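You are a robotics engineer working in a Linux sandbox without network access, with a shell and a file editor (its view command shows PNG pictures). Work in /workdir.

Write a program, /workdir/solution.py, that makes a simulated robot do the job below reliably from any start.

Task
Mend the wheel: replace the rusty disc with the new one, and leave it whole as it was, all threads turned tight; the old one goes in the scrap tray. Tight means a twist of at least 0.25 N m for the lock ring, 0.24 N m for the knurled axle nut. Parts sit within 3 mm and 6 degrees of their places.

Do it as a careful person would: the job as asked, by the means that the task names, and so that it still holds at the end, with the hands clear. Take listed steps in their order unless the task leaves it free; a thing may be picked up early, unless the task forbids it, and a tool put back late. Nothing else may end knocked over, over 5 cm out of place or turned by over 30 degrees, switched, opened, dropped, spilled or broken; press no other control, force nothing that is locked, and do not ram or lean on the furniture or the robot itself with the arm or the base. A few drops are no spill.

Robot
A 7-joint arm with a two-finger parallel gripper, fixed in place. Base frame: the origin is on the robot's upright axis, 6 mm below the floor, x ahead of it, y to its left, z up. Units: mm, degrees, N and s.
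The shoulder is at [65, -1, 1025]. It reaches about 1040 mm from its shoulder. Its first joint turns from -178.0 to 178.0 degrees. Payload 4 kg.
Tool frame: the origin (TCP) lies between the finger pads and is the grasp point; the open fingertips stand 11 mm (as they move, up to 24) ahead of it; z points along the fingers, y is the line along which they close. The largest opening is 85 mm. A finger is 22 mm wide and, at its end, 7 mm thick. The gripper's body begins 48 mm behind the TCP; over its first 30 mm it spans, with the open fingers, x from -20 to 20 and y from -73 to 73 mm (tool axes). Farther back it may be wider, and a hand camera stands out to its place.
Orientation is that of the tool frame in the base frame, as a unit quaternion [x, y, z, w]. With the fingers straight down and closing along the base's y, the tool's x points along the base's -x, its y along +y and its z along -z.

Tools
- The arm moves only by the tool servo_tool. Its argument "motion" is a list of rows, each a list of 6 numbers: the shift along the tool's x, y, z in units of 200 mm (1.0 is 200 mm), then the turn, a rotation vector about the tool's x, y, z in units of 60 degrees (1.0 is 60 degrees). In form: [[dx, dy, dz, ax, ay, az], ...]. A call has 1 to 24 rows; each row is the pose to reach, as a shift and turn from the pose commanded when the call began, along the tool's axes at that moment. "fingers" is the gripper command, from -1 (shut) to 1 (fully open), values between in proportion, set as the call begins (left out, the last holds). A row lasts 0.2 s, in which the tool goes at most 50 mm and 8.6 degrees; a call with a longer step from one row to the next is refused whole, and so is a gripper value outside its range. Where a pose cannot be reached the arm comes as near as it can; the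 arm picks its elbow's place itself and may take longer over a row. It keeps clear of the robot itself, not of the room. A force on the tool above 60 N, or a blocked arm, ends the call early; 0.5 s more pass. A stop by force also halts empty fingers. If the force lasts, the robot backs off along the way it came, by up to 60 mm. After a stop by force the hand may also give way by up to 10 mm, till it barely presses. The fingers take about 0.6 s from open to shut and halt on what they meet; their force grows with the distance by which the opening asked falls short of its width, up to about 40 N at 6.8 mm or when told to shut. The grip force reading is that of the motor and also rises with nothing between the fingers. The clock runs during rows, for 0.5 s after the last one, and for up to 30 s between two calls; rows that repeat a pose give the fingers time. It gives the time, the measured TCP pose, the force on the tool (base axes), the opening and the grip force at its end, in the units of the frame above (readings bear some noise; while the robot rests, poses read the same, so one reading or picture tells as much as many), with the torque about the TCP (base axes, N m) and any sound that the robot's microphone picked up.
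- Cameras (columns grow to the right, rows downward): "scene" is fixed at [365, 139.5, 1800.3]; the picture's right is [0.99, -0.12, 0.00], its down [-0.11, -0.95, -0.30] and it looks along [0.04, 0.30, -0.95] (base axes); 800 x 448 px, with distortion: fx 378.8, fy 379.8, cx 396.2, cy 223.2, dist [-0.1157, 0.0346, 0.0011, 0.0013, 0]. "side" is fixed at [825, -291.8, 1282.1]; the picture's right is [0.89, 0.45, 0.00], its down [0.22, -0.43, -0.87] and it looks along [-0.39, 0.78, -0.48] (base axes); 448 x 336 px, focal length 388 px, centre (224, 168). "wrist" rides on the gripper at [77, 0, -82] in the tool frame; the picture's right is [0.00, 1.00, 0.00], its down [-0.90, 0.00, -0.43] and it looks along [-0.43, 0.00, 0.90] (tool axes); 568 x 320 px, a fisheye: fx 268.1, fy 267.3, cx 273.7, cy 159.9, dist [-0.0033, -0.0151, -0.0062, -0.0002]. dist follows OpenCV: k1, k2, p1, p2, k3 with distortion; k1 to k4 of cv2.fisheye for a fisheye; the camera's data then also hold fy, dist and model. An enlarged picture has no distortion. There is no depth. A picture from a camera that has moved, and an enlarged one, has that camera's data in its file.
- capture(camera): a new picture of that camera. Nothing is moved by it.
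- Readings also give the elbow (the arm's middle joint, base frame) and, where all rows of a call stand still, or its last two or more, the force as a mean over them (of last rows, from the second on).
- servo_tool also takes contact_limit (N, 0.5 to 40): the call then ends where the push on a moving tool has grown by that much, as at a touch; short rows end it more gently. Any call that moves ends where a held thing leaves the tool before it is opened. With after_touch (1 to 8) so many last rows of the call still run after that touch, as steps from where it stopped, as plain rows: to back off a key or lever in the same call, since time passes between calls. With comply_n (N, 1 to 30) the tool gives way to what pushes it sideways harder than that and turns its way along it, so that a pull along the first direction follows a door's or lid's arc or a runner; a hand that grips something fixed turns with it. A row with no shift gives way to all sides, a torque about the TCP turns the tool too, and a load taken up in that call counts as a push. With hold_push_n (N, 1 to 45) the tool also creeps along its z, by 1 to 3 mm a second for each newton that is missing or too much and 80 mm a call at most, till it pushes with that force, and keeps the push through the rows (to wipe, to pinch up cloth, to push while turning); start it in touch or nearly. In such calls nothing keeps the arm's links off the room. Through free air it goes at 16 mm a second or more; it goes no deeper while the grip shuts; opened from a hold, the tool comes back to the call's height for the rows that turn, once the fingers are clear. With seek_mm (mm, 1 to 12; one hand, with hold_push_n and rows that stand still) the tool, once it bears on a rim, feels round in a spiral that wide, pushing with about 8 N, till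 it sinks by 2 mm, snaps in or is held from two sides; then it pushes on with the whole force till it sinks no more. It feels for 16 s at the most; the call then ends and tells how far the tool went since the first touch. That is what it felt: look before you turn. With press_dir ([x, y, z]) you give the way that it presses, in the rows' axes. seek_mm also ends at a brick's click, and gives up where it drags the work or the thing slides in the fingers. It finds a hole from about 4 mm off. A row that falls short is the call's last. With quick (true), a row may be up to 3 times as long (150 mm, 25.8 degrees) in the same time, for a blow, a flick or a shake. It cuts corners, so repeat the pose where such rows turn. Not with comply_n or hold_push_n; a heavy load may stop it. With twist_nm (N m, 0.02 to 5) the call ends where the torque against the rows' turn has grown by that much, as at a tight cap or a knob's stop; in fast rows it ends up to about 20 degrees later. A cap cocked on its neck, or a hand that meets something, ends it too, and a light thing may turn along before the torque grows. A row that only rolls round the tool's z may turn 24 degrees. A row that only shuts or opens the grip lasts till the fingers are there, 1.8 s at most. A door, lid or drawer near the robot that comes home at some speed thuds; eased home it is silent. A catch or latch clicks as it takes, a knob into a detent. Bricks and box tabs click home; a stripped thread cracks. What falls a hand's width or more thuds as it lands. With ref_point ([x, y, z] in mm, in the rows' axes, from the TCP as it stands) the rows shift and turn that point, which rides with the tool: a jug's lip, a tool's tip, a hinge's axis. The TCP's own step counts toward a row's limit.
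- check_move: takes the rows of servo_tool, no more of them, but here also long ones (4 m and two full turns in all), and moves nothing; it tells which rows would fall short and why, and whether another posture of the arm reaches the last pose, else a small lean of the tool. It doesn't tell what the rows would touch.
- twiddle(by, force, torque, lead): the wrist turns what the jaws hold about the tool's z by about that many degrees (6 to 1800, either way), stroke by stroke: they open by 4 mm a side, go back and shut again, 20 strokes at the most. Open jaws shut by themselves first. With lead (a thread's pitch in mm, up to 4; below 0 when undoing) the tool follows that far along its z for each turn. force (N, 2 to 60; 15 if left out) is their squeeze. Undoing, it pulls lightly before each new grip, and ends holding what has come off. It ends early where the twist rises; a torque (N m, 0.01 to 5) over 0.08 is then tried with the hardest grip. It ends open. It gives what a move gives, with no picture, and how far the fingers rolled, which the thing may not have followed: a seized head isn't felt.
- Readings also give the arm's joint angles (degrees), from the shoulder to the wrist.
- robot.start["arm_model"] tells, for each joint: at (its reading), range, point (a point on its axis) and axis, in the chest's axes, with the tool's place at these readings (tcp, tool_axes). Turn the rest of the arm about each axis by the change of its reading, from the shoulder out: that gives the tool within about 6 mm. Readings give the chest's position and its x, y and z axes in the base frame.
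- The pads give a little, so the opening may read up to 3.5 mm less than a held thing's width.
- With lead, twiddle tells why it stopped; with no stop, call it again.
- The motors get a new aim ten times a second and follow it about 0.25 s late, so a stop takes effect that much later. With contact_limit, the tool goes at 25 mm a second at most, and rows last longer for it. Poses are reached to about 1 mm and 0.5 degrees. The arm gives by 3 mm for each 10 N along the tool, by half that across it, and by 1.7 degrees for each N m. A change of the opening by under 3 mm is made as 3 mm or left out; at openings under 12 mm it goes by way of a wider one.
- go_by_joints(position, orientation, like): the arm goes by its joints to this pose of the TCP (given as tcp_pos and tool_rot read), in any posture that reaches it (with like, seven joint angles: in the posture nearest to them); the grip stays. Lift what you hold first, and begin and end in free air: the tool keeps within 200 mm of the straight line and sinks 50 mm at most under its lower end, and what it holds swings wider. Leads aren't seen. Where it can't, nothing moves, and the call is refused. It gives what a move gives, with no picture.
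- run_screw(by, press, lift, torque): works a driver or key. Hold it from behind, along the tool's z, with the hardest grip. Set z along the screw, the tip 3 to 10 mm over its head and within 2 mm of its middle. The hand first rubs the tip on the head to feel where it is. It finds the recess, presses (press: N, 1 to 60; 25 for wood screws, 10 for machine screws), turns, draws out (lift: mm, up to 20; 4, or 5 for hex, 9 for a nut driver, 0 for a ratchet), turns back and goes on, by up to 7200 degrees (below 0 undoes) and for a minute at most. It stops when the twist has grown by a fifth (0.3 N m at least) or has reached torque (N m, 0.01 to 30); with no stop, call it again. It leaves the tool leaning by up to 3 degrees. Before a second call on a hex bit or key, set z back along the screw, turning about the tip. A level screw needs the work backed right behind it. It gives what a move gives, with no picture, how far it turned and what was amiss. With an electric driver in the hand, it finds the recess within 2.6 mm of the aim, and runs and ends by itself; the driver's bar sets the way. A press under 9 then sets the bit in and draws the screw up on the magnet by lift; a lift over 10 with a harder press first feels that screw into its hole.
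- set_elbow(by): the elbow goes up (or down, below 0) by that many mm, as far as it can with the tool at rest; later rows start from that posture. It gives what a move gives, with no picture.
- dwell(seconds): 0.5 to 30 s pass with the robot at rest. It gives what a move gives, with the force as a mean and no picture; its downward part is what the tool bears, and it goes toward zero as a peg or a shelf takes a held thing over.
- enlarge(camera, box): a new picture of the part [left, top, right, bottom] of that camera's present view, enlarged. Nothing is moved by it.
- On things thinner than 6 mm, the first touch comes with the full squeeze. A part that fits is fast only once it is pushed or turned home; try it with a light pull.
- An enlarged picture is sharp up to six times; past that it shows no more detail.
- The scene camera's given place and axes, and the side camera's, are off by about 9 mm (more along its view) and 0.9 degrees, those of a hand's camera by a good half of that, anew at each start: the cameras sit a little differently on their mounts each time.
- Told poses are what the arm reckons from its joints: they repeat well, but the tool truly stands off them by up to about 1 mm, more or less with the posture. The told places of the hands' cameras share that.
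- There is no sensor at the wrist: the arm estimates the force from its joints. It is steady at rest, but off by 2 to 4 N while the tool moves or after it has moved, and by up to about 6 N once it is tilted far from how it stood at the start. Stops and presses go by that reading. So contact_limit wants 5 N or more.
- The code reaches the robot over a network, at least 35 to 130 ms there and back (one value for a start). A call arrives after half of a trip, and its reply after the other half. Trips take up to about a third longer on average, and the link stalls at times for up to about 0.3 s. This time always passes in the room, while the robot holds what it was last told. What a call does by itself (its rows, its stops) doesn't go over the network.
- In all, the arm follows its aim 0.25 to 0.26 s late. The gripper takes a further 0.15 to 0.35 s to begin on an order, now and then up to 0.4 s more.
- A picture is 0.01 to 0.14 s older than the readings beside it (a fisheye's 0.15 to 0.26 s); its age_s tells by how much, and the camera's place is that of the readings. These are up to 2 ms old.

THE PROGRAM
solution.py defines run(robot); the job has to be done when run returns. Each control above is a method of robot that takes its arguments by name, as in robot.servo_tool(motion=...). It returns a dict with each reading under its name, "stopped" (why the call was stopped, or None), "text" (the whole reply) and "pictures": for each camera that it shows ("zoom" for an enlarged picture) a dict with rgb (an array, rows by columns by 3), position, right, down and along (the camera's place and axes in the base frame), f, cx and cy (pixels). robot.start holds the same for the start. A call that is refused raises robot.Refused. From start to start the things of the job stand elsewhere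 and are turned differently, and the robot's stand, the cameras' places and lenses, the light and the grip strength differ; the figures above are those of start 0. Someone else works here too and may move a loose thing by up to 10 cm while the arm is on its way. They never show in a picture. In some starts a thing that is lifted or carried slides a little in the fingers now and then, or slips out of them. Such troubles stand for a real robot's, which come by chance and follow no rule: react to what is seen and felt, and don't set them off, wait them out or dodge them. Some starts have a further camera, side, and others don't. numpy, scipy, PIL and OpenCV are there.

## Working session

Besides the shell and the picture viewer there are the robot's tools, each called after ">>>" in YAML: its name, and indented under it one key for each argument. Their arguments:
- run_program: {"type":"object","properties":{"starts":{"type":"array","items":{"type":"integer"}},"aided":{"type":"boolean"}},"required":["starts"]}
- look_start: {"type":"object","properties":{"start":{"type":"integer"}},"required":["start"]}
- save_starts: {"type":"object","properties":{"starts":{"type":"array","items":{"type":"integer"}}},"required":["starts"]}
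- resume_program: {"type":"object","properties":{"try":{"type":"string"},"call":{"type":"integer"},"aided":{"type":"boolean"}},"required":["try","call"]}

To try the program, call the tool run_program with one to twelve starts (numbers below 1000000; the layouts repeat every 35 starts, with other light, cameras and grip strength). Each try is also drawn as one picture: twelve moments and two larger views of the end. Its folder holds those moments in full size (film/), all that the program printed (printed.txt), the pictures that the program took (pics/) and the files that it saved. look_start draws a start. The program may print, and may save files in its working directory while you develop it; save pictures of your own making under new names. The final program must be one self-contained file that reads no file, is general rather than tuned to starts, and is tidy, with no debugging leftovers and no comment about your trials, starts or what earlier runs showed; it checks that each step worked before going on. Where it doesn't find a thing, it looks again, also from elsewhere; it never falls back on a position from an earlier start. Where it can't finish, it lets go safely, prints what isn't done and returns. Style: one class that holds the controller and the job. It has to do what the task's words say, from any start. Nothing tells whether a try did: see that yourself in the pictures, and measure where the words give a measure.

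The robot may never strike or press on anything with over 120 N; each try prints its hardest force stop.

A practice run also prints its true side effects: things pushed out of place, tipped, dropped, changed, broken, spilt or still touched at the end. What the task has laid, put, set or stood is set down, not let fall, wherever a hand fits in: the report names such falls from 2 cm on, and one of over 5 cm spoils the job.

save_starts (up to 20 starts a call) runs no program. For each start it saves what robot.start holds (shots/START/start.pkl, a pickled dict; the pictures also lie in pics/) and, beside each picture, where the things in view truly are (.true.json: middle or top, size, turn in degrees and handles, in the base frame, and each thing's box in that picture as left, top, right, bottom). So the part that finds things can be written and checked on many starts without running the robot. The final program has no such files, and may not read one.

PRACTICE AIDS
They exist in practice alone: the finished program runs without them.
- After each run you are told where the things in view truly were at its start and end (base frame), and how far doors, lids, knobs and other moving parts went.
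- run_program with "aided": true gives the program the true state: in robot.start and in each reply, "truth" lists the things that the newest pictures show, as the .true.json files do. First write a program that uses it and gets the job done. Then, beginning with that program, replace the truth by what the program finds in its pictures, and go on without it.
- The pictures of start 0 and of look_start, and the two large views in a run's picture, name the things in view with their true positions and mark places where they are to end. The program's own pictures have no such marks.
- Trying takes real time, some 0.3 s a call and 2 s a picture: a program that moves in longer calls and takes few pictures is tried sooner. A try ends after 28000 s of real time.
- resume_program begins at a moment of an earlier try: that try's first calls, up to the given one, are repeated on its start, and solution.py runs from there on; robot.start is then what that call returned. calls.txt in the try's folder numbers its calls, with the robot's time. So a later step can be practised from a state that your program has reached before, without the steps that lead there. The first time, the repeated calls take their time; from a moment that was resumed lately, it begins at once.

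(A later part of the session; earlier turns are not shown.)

>>> run_program:
  starts: [0,3,4,8,10,11,12,13]
  aided: true

```text
start 0: the program ran to its end; ended at 693 s after 445 calls; force stops 0; side effects: none; picture: runs/018_start0/film.png
truly, at the start (base frame, mm): rear scooter wheel middle [436.0, 535.0, 818.0], turned -58.0 degrees; new disc middle [261.0, 804.0, 752.0], turned 123.0 degrees; axle spacer middle [436.0, 535.0, 851.0], turned -58.0 degrees; lock ring middle [436.0, 535.0, 832.0], turned 171.0 degrees; knurled axle nut middle [436.0, 535.0, 870.0], turned 46.0 degrees; rusty disc middle [436.0, 535.0, 819.0], turned -58.0 degrees; scrap tray top [640.0, 230.0, 750.0], turned -67.0 degrees
truly, at the end (base frame, mm): rear scooter wheel middle [436.0, 535.0, 818.0], turned -58.0 degrees; new disc middle [261.0, 804.0, 752.0], turned 123.0 degrees; axle spacer middle [472.0, 320.0, 758.0], turned -165.0 degrees; lock ring middle [222.0, 570.0, 752.0], turned -136.0 degrees; knurled axle nut middle [252.0, 644.0, 753.0], turned 104.0 degrees; rusty disc middle [530.0, 395.0, 789.0], turned -72.0 degrees; scrap tray top [640.0, 230.0, 750.0], turned -67.0 degrees; scrap tray middle [640.0, 230.0, 760.0], turned -67.0 degrees; leaflet middle [734.0, 718.0, 879.0], turned -41.0 degrees
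Trying again: the rusty disc slipped out of the fingers. #219
Trying again: the rusty disc is not where it was. #236
Trying again: the rusty disc is not where it was. #267
Trying again: the rusty disc is not where it was. #301
Trying again: the rusty disc is not where it was. #335
Trying again: the rusty disc is not where it was. #369
Trying again: the rusty disc is not where it was. #403
FAILED the rusty disc is not where it was #437

start 3: the program ran to its end; ended at 785 s after 488 calls; force stops 0; side effects: none; picture: runs/018_start3/film.png
truly, at the start (base frame, mm): rear scooter wheel middle [557.0, 264.0, 818.0], turned -67.0 degrees; new disc middle [444.0, 592.0, 752.0], turned 63.0 degrees; axle spacer middle [557.0, 264.0, 851.0], turned -67.0 degrees; lock ring middle [557.0, 264.0, 831.0], turned -67.0 degrees; knurled axle nut middle [557.0, 264.0, 870.0], turned -67.0 degrees; rusty disc middle [557.0, 264.0, 819.0], turned -67.0 degrees; scrap tray top [607.0, -57.0, 750.0], turned -58.0 degrees; scrap tray middle [607.0, -57.0, 760.0], turned -58.0 degrees
truly, at the end (base frame, mm): rear scooter wheel middle [557.0, 264.0, 818.0], turned -67.0 degrees; new disc middle [557.0, 264.0, 819.0], turned -7.0 degrees; axle spacer middle [557.0, 264.0, 851.0], turned -67.0 degrees; lock ring middle [557.0, 264.0, 831.0], turned 32.0 degrees; knurled axle nut middle [557.0, 264.0, 870.0], turned -94.0 degrees; rusty disc middle [608.0, -56.0, 756.0], turned -101.0 degrees; scrap tray top [607.0, -57.0, 750.0], turned -58.0 degrees; leaflet middle [897.0, 275.0, 879.0], turned -65.0 degrees; scrap tray middle [607.0, -57.0, 760.0], turned -58.0 degrees
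DONE #488

start 4: the program ran to its end; ended at 136 s after 118 calls; force stops 0; side effects: none; picture: runs/018_start4/film.png
truly, at the start (base frame, mm): rear scooter wheel middle [495.0, 353.0, 814.0], turned -35.0 degrees; new disc middle [227.0, 513.0, 749.0], turned -126.0 degrees; axle spacer middle [495.0, 353.0, 847.0], turned -35.0 degrees; lock ring middle [495.0, 353.0, 828.0], turned 47.0 degrees; knurled axle nut middle [495.0, 353.0, 869.0], turned -79.0 degrees; rusty disc middle [495.0, 353.0, 815.0], turned -35.0 degrees; scrap tray top [705.0, 72.0, 746.0], turned -54.0 degrees
truly, at the end (base frame, mm): rear scooter wheel middle [495.0, 353.0, 814.0], turned -35.0 degrees; new disc middle [227.0, 513.0, 749.0], turned -126.0 degrees; axle spacer middle [495.0, 353.0, 847.0], turned -35.0 degrees; lock ring middle [495.0, 353.0, 828.0], turned 47.0 degrees; knurled axle nut middle [495.0, 353.0, 869.0], turned -79.0 degrees; rusty disc middle [495.0, 353.0, 815.0], turned -35.0 degrees; scrap tray top [705.0, 72.0, 746.0], turned -54.0 degrees; leaflet middle [740.0, 566.0, 875.0], turned -41.0 degrees; scrap tray middle [705.0, 72.0, 756.0], turned -54.0 degrees
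Trying again: the wheel was lost from view. #13
Trying again: the views of the wheel do not agree. #65
FAILED the wheel was lost from view #111

start 8: the program ran to its end; ended at 780 s after 480 calls; force stops 0; side effects: none; picture: runs/018_start8/film.png
truly, at the start (base frame, mm): rear scooter wheel middle [506.0, 482.0, 820.0], turned -27.0 degrees; new disc middle [210.0, 646.0, 755.0], turned 49.0 degrees; axle spacer middle [506.0, 482.0, 854.0], turned -27.0 degrees; lock ring middle [506.0, 482.0, 834.0], turned -27.0 degrees; knurled axle nut middle [506.0, 482.0, 875.0], turned 114.0 degrees; rusty disc middle [506.0, 482.0, 822.0], turned -27.0 degrees; scrap tray top [724.0, 232.0, 753.0], turned -20.0 degrees
truly, at the end (base frame, mm): rear scooter wheel middle [506.0, 482.0, 820.0], turned -27.0 degrees; new disc middle [506.0, 482.0, 822.0], turned -28.0 degrees; axle spacer middle [506.0, 481.0, 854.0], turned -27.0 degrees; lock ring middle [506.0, 482.0, 834.0], turned 41.0 degrees; knurled axle nut middle [506.0, 482.0, 872.0], turned 133.0 degrees; rusty disc middle [724.0, 232.0, 759.0], turned -55.0 degrees; scrap tray top [724.0, 232.0, 753.0], turned -20.0 degrees; leaflet middle [657.0, 746.0, 882.0], turned -39.0 degrees; scrap tray middle [724.0, 232.0, 763.0], turned -20.0 degrees
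Trying again: the rusty disc slipped out of the fingers. #223
DONE #480

start 10: the program ran to its end; ended at 315 s after 206 calls; force stops 0; side effects: none; picture: runs/018_start10/film.png
truly, at the start (base frame, mm): rear scooter wheel middle [567.0, 287.0, 809.0], turned -74.0 degrees; new disc middle [435.0, 555.0, 744.0], turned 129.0 degrees; axle spacer middle [567.0, 287.0, 843.0], turned -74.0 degrees; lock ring middle [567.0, 287.0, 823.0], turned -74.0 degrees; knurled axle nut middle [567.0, 287.0, 862.0], turned -94.0 degrees; rusty disc middle [567.0, 287.0, 811.0], turned -74.0 degrees; scrap tray top [760.0, -36.0, 742.0], turned -73.0 degrees
truly, at the end (base frame, mm): rear scooter wheel middle [567.0, 287.0, 809.0], turned -74.0 degrees; new disc middle [435.0, 555.0, 744.0], turned 129.0 degrees; axle spacer middle [567.0, 287.0, 843.0], turned -74.0 degrees; lock ring middle [567.0, 287.0, 823.0], turned -74.0 degrees; knurled axle nut middle [568.0, 286.0, 880.0], turned 84.0 degrees; rusty disc middle [567.0, 287.0, 811.0], turned -74.0 degrees; scrap tray top [760.0, -36.0, 742.0], turned -73.0 degrees; leaflet middle [896.0, 411.0, 870.0], turned -60.0 degrees; scrap tray middle [760.0, -36.0, 752.0], turned -73.0 degrees
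Trying again: the axle nut slipped out of the fingers. #118
Trying again: the axle nut was not seen on the axle. #130
Trying again: the axle nut was not seen on the axle. #140
Trying again: the axle nut was not seen on the axle. #150
Trying again: the axle nut was not seen on the axle. #160
Trying again: the axle nut is not where it was. #169
Trying again: the axle nut is not where it was. #191
FAILED the axle nut was not seen on the axle #200

start 11: the program ran to its end; ended at 561 s after 359 calls; force stops 0; side effects: disc new is still touched; picture: runs/018_start11/film.png
truly, at the start (base frame, mm): rear scooter wheel middle [427.0, 445.0, 804.0], turned -61.0 degrees; new disc middle [217.0, 688.0, 738.0], turned 98.0 degrees; axle spacer middle [427.0, 445.0, 837.0], turned -61.0 degrees; lock ring middle [427.0, 445.0, 817.0], turned -61.0 degrees; knurled axle nut middle [427.0, 445.0, 856.0], turned 122.0 degrees; rusty disc middle [427.0, 445.0, 805.0], turned -61.0 degrees; scrap tray top [678.0, 195.0, 736.0], turned -75.0 degrees
truly, at the end (base frame, mm): rear scooter wheel middle [427.0, 445.0, 804.0], turned -61.0 degrees; new disc middle [391.0, 354.0, 894.0], turned -4.0 degrees; axle spacer middle [632.0, 381.0, 744.0], turned -161.0 degrees; lock ring middle [492.0, 240.0, 738.0], turned -76.0 degrees; knurled axle nut middle [237.0, 545.0, 739.0], turned -138.0 degrees; rusty disc middle [677.0, 196.0, 742.0], turned -94.0 degrees; scrap tray top [678.0, 195.0, 736.0], turned -75.0 degrees; scrap tray middle [678.0, 195.0, 746.0], turned -75.0 degrees; leaflet middle [688.0, 674.0, 865.0], turned -52.0 degrees
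Trying again: the new disc slipped out of the fingers. #277
Trying again: the new disc could not be made out in the fingers. #335
Trying again: the new disc could not be made out in the fingers. #338
Trying again: the new disc could not be made out in the fingers. #341
Trying again: the new disc could not be made out in the fingers. #344
Trying again: the new disc could not be made out in the fingers. #347
Trying again: the new disc could not be made out in the fingers. #350
FAILED the new disc could not be made out in the fingers #353

start 12: the program ran to its end; ended at 638 s after 382 calls; force stops 0; side effects: disc new is still touched; picture: runs/018_start12/film.png
truly, at the start (base frame, mm): rear scooter wheel middle [402.0, 522.0, 814.0], turned -30.0 degrees; new disc middle [185.0, 701.0, 749.0], turned -149.0 degrees; axle spacer middle [402.0, 522.0, 848.0], turned -30.0 degrees; lock ring middle [402.0, 522.0, 828.0], turned -179.0 degrees; knurled axle nut middle [402.0, 522.0, 869.0], turned -160.0 degrees; rusty disc middle [402.0, 522.0, 816.0], turned -30.0 degrees; scrap tray top [667.0, 347.0, 747.0], turned -27.0 degrees; scrap tray middle [667.0, 347.0, 757.0], turned -27.0 degrees
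truly, at the end (base frame, mm): rear scooter wheel middle [402.0, 522.0, 814.0], turned -30.0 degrees; new disc middle [663.0, 348.0, 829.0], turned 161.0 degrees; axle spacer middle [476.0, 318.0, 755.0], turned -5.0 degrees; lock ring middle [122.0, 577.0, 749.0], turned -46.0 degrees; knurled axle nut middle [186.0, 528.0, 749.0], turned -162.0 degrees; rusty disc middle [668.0, 347.0, 753.0], turned -57.0 degrees; scrap tray top [667.0, 347.0, 747.0], turned -27.0 degrees; scrap tray middle [667.0, 347.0, 757.0], turned -27.0 degrees; leaflet middle [603.0, 759.0, 875.0], turned -35.0 degrees
Trying again: the rusty disc is not where it was. #233
Trying again: the rusty disc is not where it was. #243
Trying again: the rusty disc is not in the tray. #280
Trying again: the rusty disc is not in the tray. #299
Trying again: the rusty disc is not in the tray. #318
Trying again: the rusty disc is not in the tray. #337
Trying again: the rusty disc is not in the tray. #356
FAILED the rusty disc is not in the tray #375

start 13: the program ran to its end; ended at 703 s after 438 calls; force stops 0; side effects: none; picture: runs/018_start13/film.png
truly, at the start (base frame, mm): rear scooter wheel middle [576.0, 373.0, 810.0], turned -42.0 degrees; new disc middle [271.0, 636.0, 745.0], turned 98.0 degrees; axle spacer middle [576.0, 373.0, 844.0], turned -42.0 degrees; lock ring middle [576.0, 373.0, 824.0], turned -42.0 degrees; knurled axle nut middle [576.0, 373.0, 865.0], turned -173.0 degrees; rusty disc middle [576.0, 373.0, 812.0], turned -42.0 degrees; scrap tray top [733.0, 80.0, 743.0], turned -66.0 degrees
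truly, at the end (base frame, mm): rear scooter wheel middle [575.0, 372.0, 810.0], turned -42.0 degrees; new disc middle [576.0, 372.0, 812.0], turned 19.0 degrees; axle spacer middle [575.0, 373.0, 844.0], turned -46.0 degrees; lock ring middle [575.0, 372.0, 824.0], turned -14.0 degrees; knurled axle nut middle [575.0, 372.0, 862.0], turned -115.0 degrees; rusty disc middle [734.0, 83.0, 749.0], turned -71.0 degrees; scrap tray top [733.0, 80.0, 743.0], turned -66.0 degrees; leaflet middle [897.0, 525.0, 872.0], turned -60.0 degrees; scrap tray middle [733.0, 80.0, 753.0], turned -66.0 degrees
DONE #438
```

```bash
cd /workdir && wc -l src/*.py && cat src/a_head.py src/b_models.py src/c_vision.py
```

```text
   51 src/a_head.py
  106 src/b_models.py
  222 src/c_vision.py
  189 src/d_motion.py
  291 src/e_find.py
  207 src/f_handle.py
  141 src/g_axle.py
   53 src/h_job.py
 1260 total
"""Replaces the rusty brake disc of a scooter wheel that lies on a table.

Lengths are in mm, angles in degrees. Things are found by fitting models of their edges to
pictures; the hand's camera is calibrated on the wheel before anything is gripped.
"""
from itertools import product
from types import SimpleNamespace as Record

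import cv2
import numpy as np
from scipy.spatial.transform import Rotation

UP = np.array([0.0, 0.0, 1.0])

# The wheel: its radius, and levels above the table on which it lies.
TYRE_RADIUS, TYRE_TOP = 160.0, 66.0
DISC_SEAT, RING_SEAT, SPACER_SEAT, NUT_SEAT, AXLE_TIP = 67.0, 79.0, 93.0, 117.0, 143.0

# The arm: its first joint, its links, and how far the hand turns either way from straight.
SHOULDER = np.array([60.0, 0.0, 1025.0])
UPPER_ARM, FOREARM, HAND = 421.0, 314.0, 310.0
SWING = 165.0
LEANS = (-30, 60)  # how far the hand can lean close above the table
PALM = 46.5  # how far the axle may reach in behind the TCP

USUAL_TABLE_HEIGHT = 740.0  # where the search begins; the true height is measured
FOUND = 0.6  # share of a model's edges that a picture has to show
TOUCH = 8.0  # N
PAD_GIVE = 0.6  # how far the fingertips yield at such a touch
TIGHT = 0.35  # N m, with a margin for the noise of the reading


class WheelMender:
    """The controller and the job."""

    class Mishap(Exception):
        """A step went wrong in a way that a new attempt may put right."""

    def __init__(self, robot):
        self.robot = robot
        self.make_things()
        self.stack = [self.old_disc, self.ring, self.spacer, self.nut]
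        self.held = self.hold = self.table = None
        self.camera_error = np.zeros(6)
        self.failed_grips = []
        self.note(robot.dwell(seconds=0.5))
        self.adopt_pose()
        self.lens = self.look()
        self.mount = Record(axes=self.tool.axes.T @ self.lens.axes,
                            origin=(self.lens.origin - self.tool.origin) @ self.tool.axes)

    # ---------------------------------------------------------------- models of the things

    @staticmethod
    def circle(radius, z, count, centre=(0.0, 0.0), flutes=0):
        """A level circle as short segments, shaped (count, 2, 3); wavy if it has flutes."""
        angle = np.linspace(0, 2 * np.pi, count, endpoint=False)[:, None] + [0, 0.01]
        radius = radius * (0.975 + 0.025 * np.cos(flutes * angle))
        return np.stack([centre[0] + radius * np.cos(angle), centre[1] + radius * np.sin(angle),
                         np.full(angle.shape, z)], axis=-1)

    @staticmethod
    def polygon(sides, across, z, count):
        """The middle stretches of the sides of a level regular polygon, as short segments."""
        normal = np.exp(2j * np.pi * np.arange(sides) / sides)[:, None, None]
        along = np.linspace(-0.8, 0.8, count)[:, None] + [0, 0.01]
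        points = (normal * across / 2 * (1 + 1j * along * np.tan(np.pi / sides))).reshape(-1, 2)
        return np.stack([points.real, points.imag, np.full(points.shape, z)], axis=-1)

    @staticmethod
    def thing(name, edges, solids, period, **facts):
        """A thing: its edges, its coaxial tubes (inner, outer, low, high), symmetry and pose."""
        return Record(name=name, edges=np.vstack(edges), solids=solids, period=period,
                      radius=max(solid[1] for solid in solids), axes=np.eye(3), origin=None,
                      level=facts.get("seat"), lost=False, **facts)

    def make_collar(self, name, radius, bore, height, flutes, **facts):
        """A fluted nut or ring, or a plain spacer."""
        count = 6 * flutes or 72
        edges = []
        for face, inward in ((0.0, 1), (height, -1)):
            edges += [self.circle(radius - 0.48, face, count, flutes=flutes),
                      self.circle(radius, face + 0.55 * inward, count, flutes=flutes)]
            if flutes:
                edges += [self.circle(bore, face or 0.95, count, flutes=flutes)]
            else:
                edges += [self.circle(bore + 1.24, face, 48),
                          self.circle(bore, face + 1.24 * inward, 48)]
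        solid = (bore + 0.2, radius * (0.955 if flutes else 0.995), 0.2, height - 0.2)
        return self.thing(name, edges, [solid], 360 / flutes if flutes else 0,
                          width=2 * radius, height=height, grip_from=0.0, **facts)

    def make_disc(self, name):
        """A brake disc: a drilled plate under a boss with a hexagonal bore."""
        edges = [self.circle(70, 2, 90), self.circle(25, 12, 60), self.polygon(6, 31, 12, 6)]
        for k in range(24):
            way = np.array([np.cos(k * np.pi / 12), np.sin(k * np.pi / 12)])
            edges.append(self.circle(1.9, 2, 5, way * (63.6 if k % 2 else 56.05)))
            if k % 4 == 0:
                edges.append(self.circle(8, 2, 20, way * 39))
        return self.thing(name, edges, [(16.5, 70, 0, 2), (16.5, 25, 0, 12)], 60, width=50.0,
                          height=12.0, grip_from=2.0, seat=DISC_SEAT, pitch=0, thread=0.0)

    def make_things(self):
        self.nut = self.make_collar("axle nut", 16.0, 5.3, 13.0, 14,
                                    seat=NUT_SEAT, pitch=1.5, thread=8.5)
        self.spacer = self.make_collar("spacer", 15.0, 5.41, 24.0, 0,
                                       seat=SPACER_SEAT, pitch=0, thread=0.0)
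        self.ring = self.make_collar("lock ring", 21.0, 12.35, 12.0, 18,
                                     seat=RING_SEAT, pitch=1.0, thread=3.0)
        self.old_disc, self.new_disc = self.make_disc("rusty disc"), self.make_disc("new disc")
        self.tray = self.thing("scrap tray", [self.polygon(4, 184.5, 28, 30)],
                               [(95, 125, 0, 27)], 90, height=28.0)
        self.rim_edges = np.vstack([self.circle(92.5, 60, 60), self.circle(100, 60, 60),
                                    self.circle(156, 35, 60)])
        self.tip_edges = self.circle(4.0, AXLE_TIP, 48)
        self.hub_edges = np.vstack([
            self.circle(30.7, 66.2, 72), self.polygon(6, 30, DISC_SEAT, 8),
            self.polygon(6, 30, 76.6, 8), self.polygon(6, 27, 78.3, 8),
            self.circle(11.8, 91.6, 48), self.circle(10.4, SPACER_SEAT, 48)])
        self.wheel = self.thing(
            "wheel", [self.rim_edges],
            [(101, 150, 10, 58), (0, 75, 0, 57), (0, 30, 0, 66), (0, 14, 0, 77),
             (0, 11.8, 0, 92), (0, 5, 0, AXLE_TIP - 1)], 60, height=AXLE_TIP)
        self.things = [self.wheel, self.tray, self.old_disc, self.new_disc,
                       self.ring, self.spacer, self.nut]

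    def sketch(self, part):
        """A part drawn with plain circles, which look the same however it is spun."""
        edges = [self.circle(radius, z, 40) for inner, outer, low, high in part.solids
                 for radius in (inner, outer) for z in (low, high)]
        return self.thing(part.name, edges, part.solids, 0, height=part.height)

    def besides(self, thing):
        """The other things whose places are known."""
        return [other for other in self.things
                if other is not thing and other.origin is not None and not other.lost]

    @staticmethod
    def middle(part):
        return part.origin + part.axes[:, 2] * part.height / 2

    @staticmethod
    def turn_over(part):
        """Swaps the faces of a part's model; it fills the same space as before."""
        part.origin = part.origin + part.axes[:, 2] * part.height
        part.axes = part.axes * [1, -1, -1]

    def underside(self, part):
        """The height of a part's lowest point."""
        tilt = np.radians(self.tilt(part))
        return part.origin[2] + min(0, part.height * np.cos(tilt)) - part.radius * np.sin(tilt)

    @staticmethod
    def tilt(part):
        return np.degrees(np.arccos(np.clip(part.axes[2, 2], -1, 1)))

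    # ---------------------------------------------------------------- seeing

    @staticmethod
    def turn(vector):
        """The rotation matrix of a rotation vector in degrees."""
        return Rotation.from_rotvec(vector, degrees=True).as_matrix()

    @staticmethod
    def fingertips(opening):
        """How far the fingertips stand ahead of the TCP."""
        return 11 + 57.15 * (np.sqrt(1 - (opening / 114.3 - 0.094) ** 2) - 0.759)

    def hand_boxes(self, opening):
        """The gripper's body and fingers as boxes (low corner, high corner) in the tool frame."""
        half, tip = opening / 2, self.fingertips(opening)
        boxes = [((-22, -45, -110), (22, 45, -47))]
        for x, inner, outer, back, front in ((11.5, 0, 8, 39, 0), (9, 5, 17, 45, 8),
                                             (21, 0, 40, 90, 37)):
            boxes += [((-x, half + inner, tip - back), (x, half + outer, tip - front)),
                      ((-x, -half - outer, tip - back), (x, -half - inner, tip - front))]
        return np.array(boxes)

    @staticmethod
    def make_view(picture, tool=None):
        """A picture with its camera; tool is the hand's state if that camera rides on it."""
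        image = 20 * np.sqrt(picture["rgb"].astype(np.float32) + 8)
        return Record(
            image=cv2.GaussianBlur(image, (0, 0), 0.8), tool=tool, fields={},
            axes=np.column_stack([picture[k] for k in ("right", "down", "along")]),
            origin=np.array(picture["position"], float),
            focal=np.array([picture["f"], picture.get("fy", picture["f"])]),
            centre=np.array([picture["cx"], picture["cy"]]),
            model=picture.get("model"), dist=picture.get("dist"))

    def eye(self, view):
        """The camera's axes and place, with the calibration of the hand's camera applied."""
        if view.tool is None:
            return view.axes, view.origin
        return (view.axes @ self.turn(self.camera_error[3:]),
                view.origin + view.axes @ self.camera_error[:3])

    def project(self, view, points):
        """The pixels (column, row) at which points of the base frame appear."""
        axes, origin = self.eye(view)
        x, y, z = np.moveaxis((points - origin) @ axes, -1, 0)
        if view.model == "fisheye":
            off = np.hypot(x, y) + 1e-9
            angle = np.arctan2(off, z)
            bent = np.minimum(angle, 1.3)
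            scale = angle * np.polyval([*view.dist[::-1], 1], bent ** 2) / off
            u, v = x * scale, y * scale
        else:
            u, v = x / np.maximum(z, 1), y / np.maximum(z, 1)
            if view.dist is not None:
                k1, k2, p1, p2, k3 = view.dist
                r2 = np.minimum(u * u + v * v, 2)
                scale = 1 + r2 * (k1 + r2 * (k2 + r2 * k3))
                u, v = (u * scale + 2 * p1 * u * v + p2 * (r2 + 2 * u * u),
                        v * scale + 2 * p2 * u * v + p1 * (r2 + 2 * v * v))
        return np.stack([u, v], axis=-1) * view.focal + view.centre

    def visible(self, view, points, things):
        """Which points are in the picture and hidden neither by the things nor by the hand."""
        eye = self.eye(view)[1]
        pixels = self.project(view, points)
        seen = ((pixels > 3) & (pixels < np.array(view.image.shape[1::-1]) - 4)).all(axis=1)
        if view.model == "fisheye":
            seen &= np.linalg.norm(pixels - view.centre, axis=1) < 1.02 * view.focal[0]
        for thing in things:
            start = (points - thing.origin) @ thing.axes
            ray = (eye - points) @ thing.axes + 1e-9
            a, b, c = (np.einsum("ij,ij->i", p[:, :2], q[:, :2])
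                       for p, q in ((ray, ray), (ray, start), (start, start)))
            for inner, outer, low, high in thing.solids:
                ends = (np.array([[low + 0.35], [high - 0.35]]) - start[:, 2]) / ray[:, 2]
                first, last = np.maximum(ends.min(axis=0), 0), np.minimum(ends.max(axis=0), 1)
                t = np.array([np.clip(-b / a, first, last), first, last])
                off = a * t * t + 2 * b * t + c
                seen &= ~((last > first) & (off[0] < (outer - 0.35) ** 2)
                          & (off.max(axis=0) > (inner + 0.35) ** 2))
        if view.tool is not None:
            start = (points - view.tool.origin) @ view.tool.axes
            ray = (eye - points) @ view.tool.axes + 1e-9
            for low, high in self.hand_boxes(view.tool.opening):
                near, far = (low - 1 - start) / ray, (high + 1 - start) / ray
                seen &= (np.minimum(np.maximum(near, far).min(axis=1), 1)
                         < np.maximum(np.minimum(near, far).max(axis=1), 0))
        return seen

    def outline(self, view, thing):
        """The thing's visible edges: their points, and the picture's unit normals there."""
        segments = thing.edges @ thing.axes.T + thing.origin
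        segments = segments[self.visible(view, segments[:, 0], [thing, *self.besides(thing)])]
        ends = self.project(view, segments)
        normals = (ends[:, 1] - ends[:, 0])[:, ::-1] * [1, -1]
        return segments[:, 0], normals / (np.linalg.norm(normals, axis=1, keepdims=True) + 1e-12)

    def resolution(self, view, point):
        """Pixels per millimetre at a point."""
        return view.focal[0] / np.linalg.norm(point - self.eye(view)[1])

    @staticmethod
    def edge_field(view, shrink):
        """Edge directions of the shrunk picture, as doubled angles of length up to one."""
        if shrink not in view.fields:
            image = cv2.GaussianBlur(view.image, (0, 0), 0.7 * shrink)[::shrink, ::shrink]
            slope = (cv2.Sobel(image, -1, 1, 0) + 1j * cv2.Sobel(image, -1, 0, 1)) / 8
            doubled = (slope ** 2).sum(axis=2)
            view.fields[shrink] = np.pad(doubled / (np.abs(doubled) + 20), 1)
        return view.fields[shrink]

    def match(self, view, thing, shifts, tolerance):
        """How well the picture shows the thing at each shift from its pose, from -1 to 1."""
        points, normals = self.outline(view, thing)
        scores = np.zeros(len(shifts))
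        if len(points) < 20:
            return scores
        some = np.linspace(0, len(points) - 1, min(len(points), 150)).astype(int)
        points, doubled = points[some], (normals[some] @ [1, -1j]) ** 2
        shrink = max(1, round(0.6 * tolerance * self.resolution(view, thing.origin)))
        field = self.edge_field(view, shrink)
        for k in range(0, len(shifts), 2000):
            pixels = self.project(view, points + shifts[k:k + 2000, None]) / shrink + 1.5
            cells = np.clip(pixels, 0, np.array(field.shape[::-1]) - 1).astype(int)
            scores[k:k + 2000] = (field[cells[..., 1], cells[..., 0]] @ doubled).real / len(points)
        return scores

    @staticmethod
    def grid(reach, step):
        """Shifts on a lattice, out to the given reach along each of three axes."""
        spans = [step * np.arange(-(r // step), r // step + 1) for r in reach]
        return np.stack(np.meshgrid(*spans, indexing="ij"), axis=-1).reshape(-1, 3)

    def spins(self, thing, count):
        """The thing's axes, turned about its own axis through one period of its symmetry."""
        count = count if thing.period else 1
        return [thing.axes @ self.turn(UP * thing.period * k / count) for k in range(count)]

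    def tumbles(self, limit):
        """Axes that tilt every way, evenly spread from upright to the limit."""
        k = np.arange(80)
        tilt = np.degrees(np.arccos(1 - k / k[-1] * (1 - np.cos(np.radians(limit)))))
        return self.turn(np.c_[np.cos(2.4 * k), np.sin(2.4 * k), 0 * k] * tilt[:, None])

    def search(self, view, thing, attitudes, shifts, tolerance):
        """Moves the thing to the attitude and shift that match best; returns that match."""
        middle, best = self.middle(thing), None
        for axes in attitudes:
            thing.axes, thing.origin = axes, middle - axes[:, 2] * thing.height / 2
            scores = self.match(view, thing, shifts, tolerance)
            if best is None or scores.max() > best[0]:
                best = scores.max(), axes, thing.origin + shifts[scores.argmax()]
        score, thing.axes, thing.origin = best
        return score

    def edge_offsets(self, view, points, normals, reach):
        """How far along each normal the picture's likeliest edge lies, and its weight."""
        steps = np.arange(-reach - 1, reach + 2)
        profile = 0
        for side in (-1, 0, 1):
            start = self.project(view, points) + side * normals[:, ::-1] * [1, -1]
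            line = (start[:, None] + steps[:, None] * normals[:, None]).astype(np.float32)
            profile += cv2.remap(view.image, line, None, cv2.INTER_LINEAR,
                                 borderMode=cv2.BORDER_REPLICATE)
        slope = np.linalg.norm(profile[:, 2:] - profile[:, :-2], axis=2) / 6
        before, here, after = slope[:, :-2], slope[:, 1:-1], slope[:, 2:]
        offset = steps[2:-2] + 0.5 * (before - after) / np.minimum(before - 2 * here + after, -1e-6)
        strength = np.where((here >= before) & (here > after) & (here > 2), here, 0)
        rating = np.minimum(strength, 25) ** 0.7 * np.exp(-0.5 * (offset / (0.6 * reach)) ** 2)
        pick = np.arange(len(points)), rating.argmax(axis=1)
        return np.where(strength[pick] > 0, offset[pick], reach), np.minimum(strength[pick] / 12, 1)

    def refine(self, views, thing, slack, reaches, frame=np.eye(3), seen_at=None):
        """Fits the thing's pose to the edges in the views; returns the share of edges found.

        slack is how far the pose may be off: three shifts and three turns, in the given frame.
        Given seen_at, where each view alone puts the thing, the camera's mount is fitted too.
        """
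        calibrate = seen_at is not None
        jitter = 0.25 if len(views) > 1 else 1e-3
        prior = np.r_[slack, np.repeat([5, 1] if calibrate else [1e-4, 1e-4], 3),
                      np.full(3 * len(views), jitter)] ** -2.0
        total = np.zeros(len(prior))
        if calibrate:
            total[12:] = (seen_at - thing.origin).ravel()
        for reach in reaches:
            rows, found = [], []
            for k, view in enumerate(views):
                own = slice(12 + 3 * k, 15 + 3 * k)
                points, normals = self.outline(view, thing)
                if len(points) < 10:
                    continue
                points = points + total[own]
                scale = self.resolution(view, thing.origin)
                span = max(3, int(reach * scale) + 2)
                offsets, weights = self.edge_offsets(view, points, normals, span)
                moved = self.project(view, points[:, None] + 0.1 * np.eye(3))
                pull = np.einsum("nij,nj->ni", moved - self.project(view, points)[:, None],
                                 normals) / 0.1
                jacobian = np.zeros((len(points), len(prior)))
                jacobian[:, 0:3], jacobian[:, own] = pull @ frame, pull
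                jacobian[:, 3:6] = np.radians(np.cross(points - thing.origin, pull)) @ frame
                jacobian[:, 6:9] = -pull @ view.axes
                jacobian[:, 9:12] = -np.radians(np.cross(points - view.origin, pull)) @ view.axes
                rows.append((jacobian, offsets, weights, np.full(len(points), max(0.5, span / 6))))
                found.append(np.abs(offsets) < 1 + 0.08 * scale)
            if not rows:
                return 0.0
            jacobian, offsets, weights, spread = (np.concatenate(part) for part in zip(*rows))
            step = np.zeros(len(prior))
            for softness in (3, 3, 1, 1, 1, 1):
                misfit = (jacobian @ step - offsets) / (softness * spread)
                weighted = jacobian.T * (weights / (1 + misfit ** 2))
                step = np.linalg.solve(weighted @ jacobian + np.diag(prior),
                                       weighted @ offsets - prior * total)
            total += step
            thing.origin = thing.origin + frame @ step[0:3]
            thing.axes = self.turn(frame @ step[3:6]) @ thing.axes
            if calibrate:
                self.camera_error = self.camera_error + step[6:12]
        return np.concatenate(found).mean()
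```

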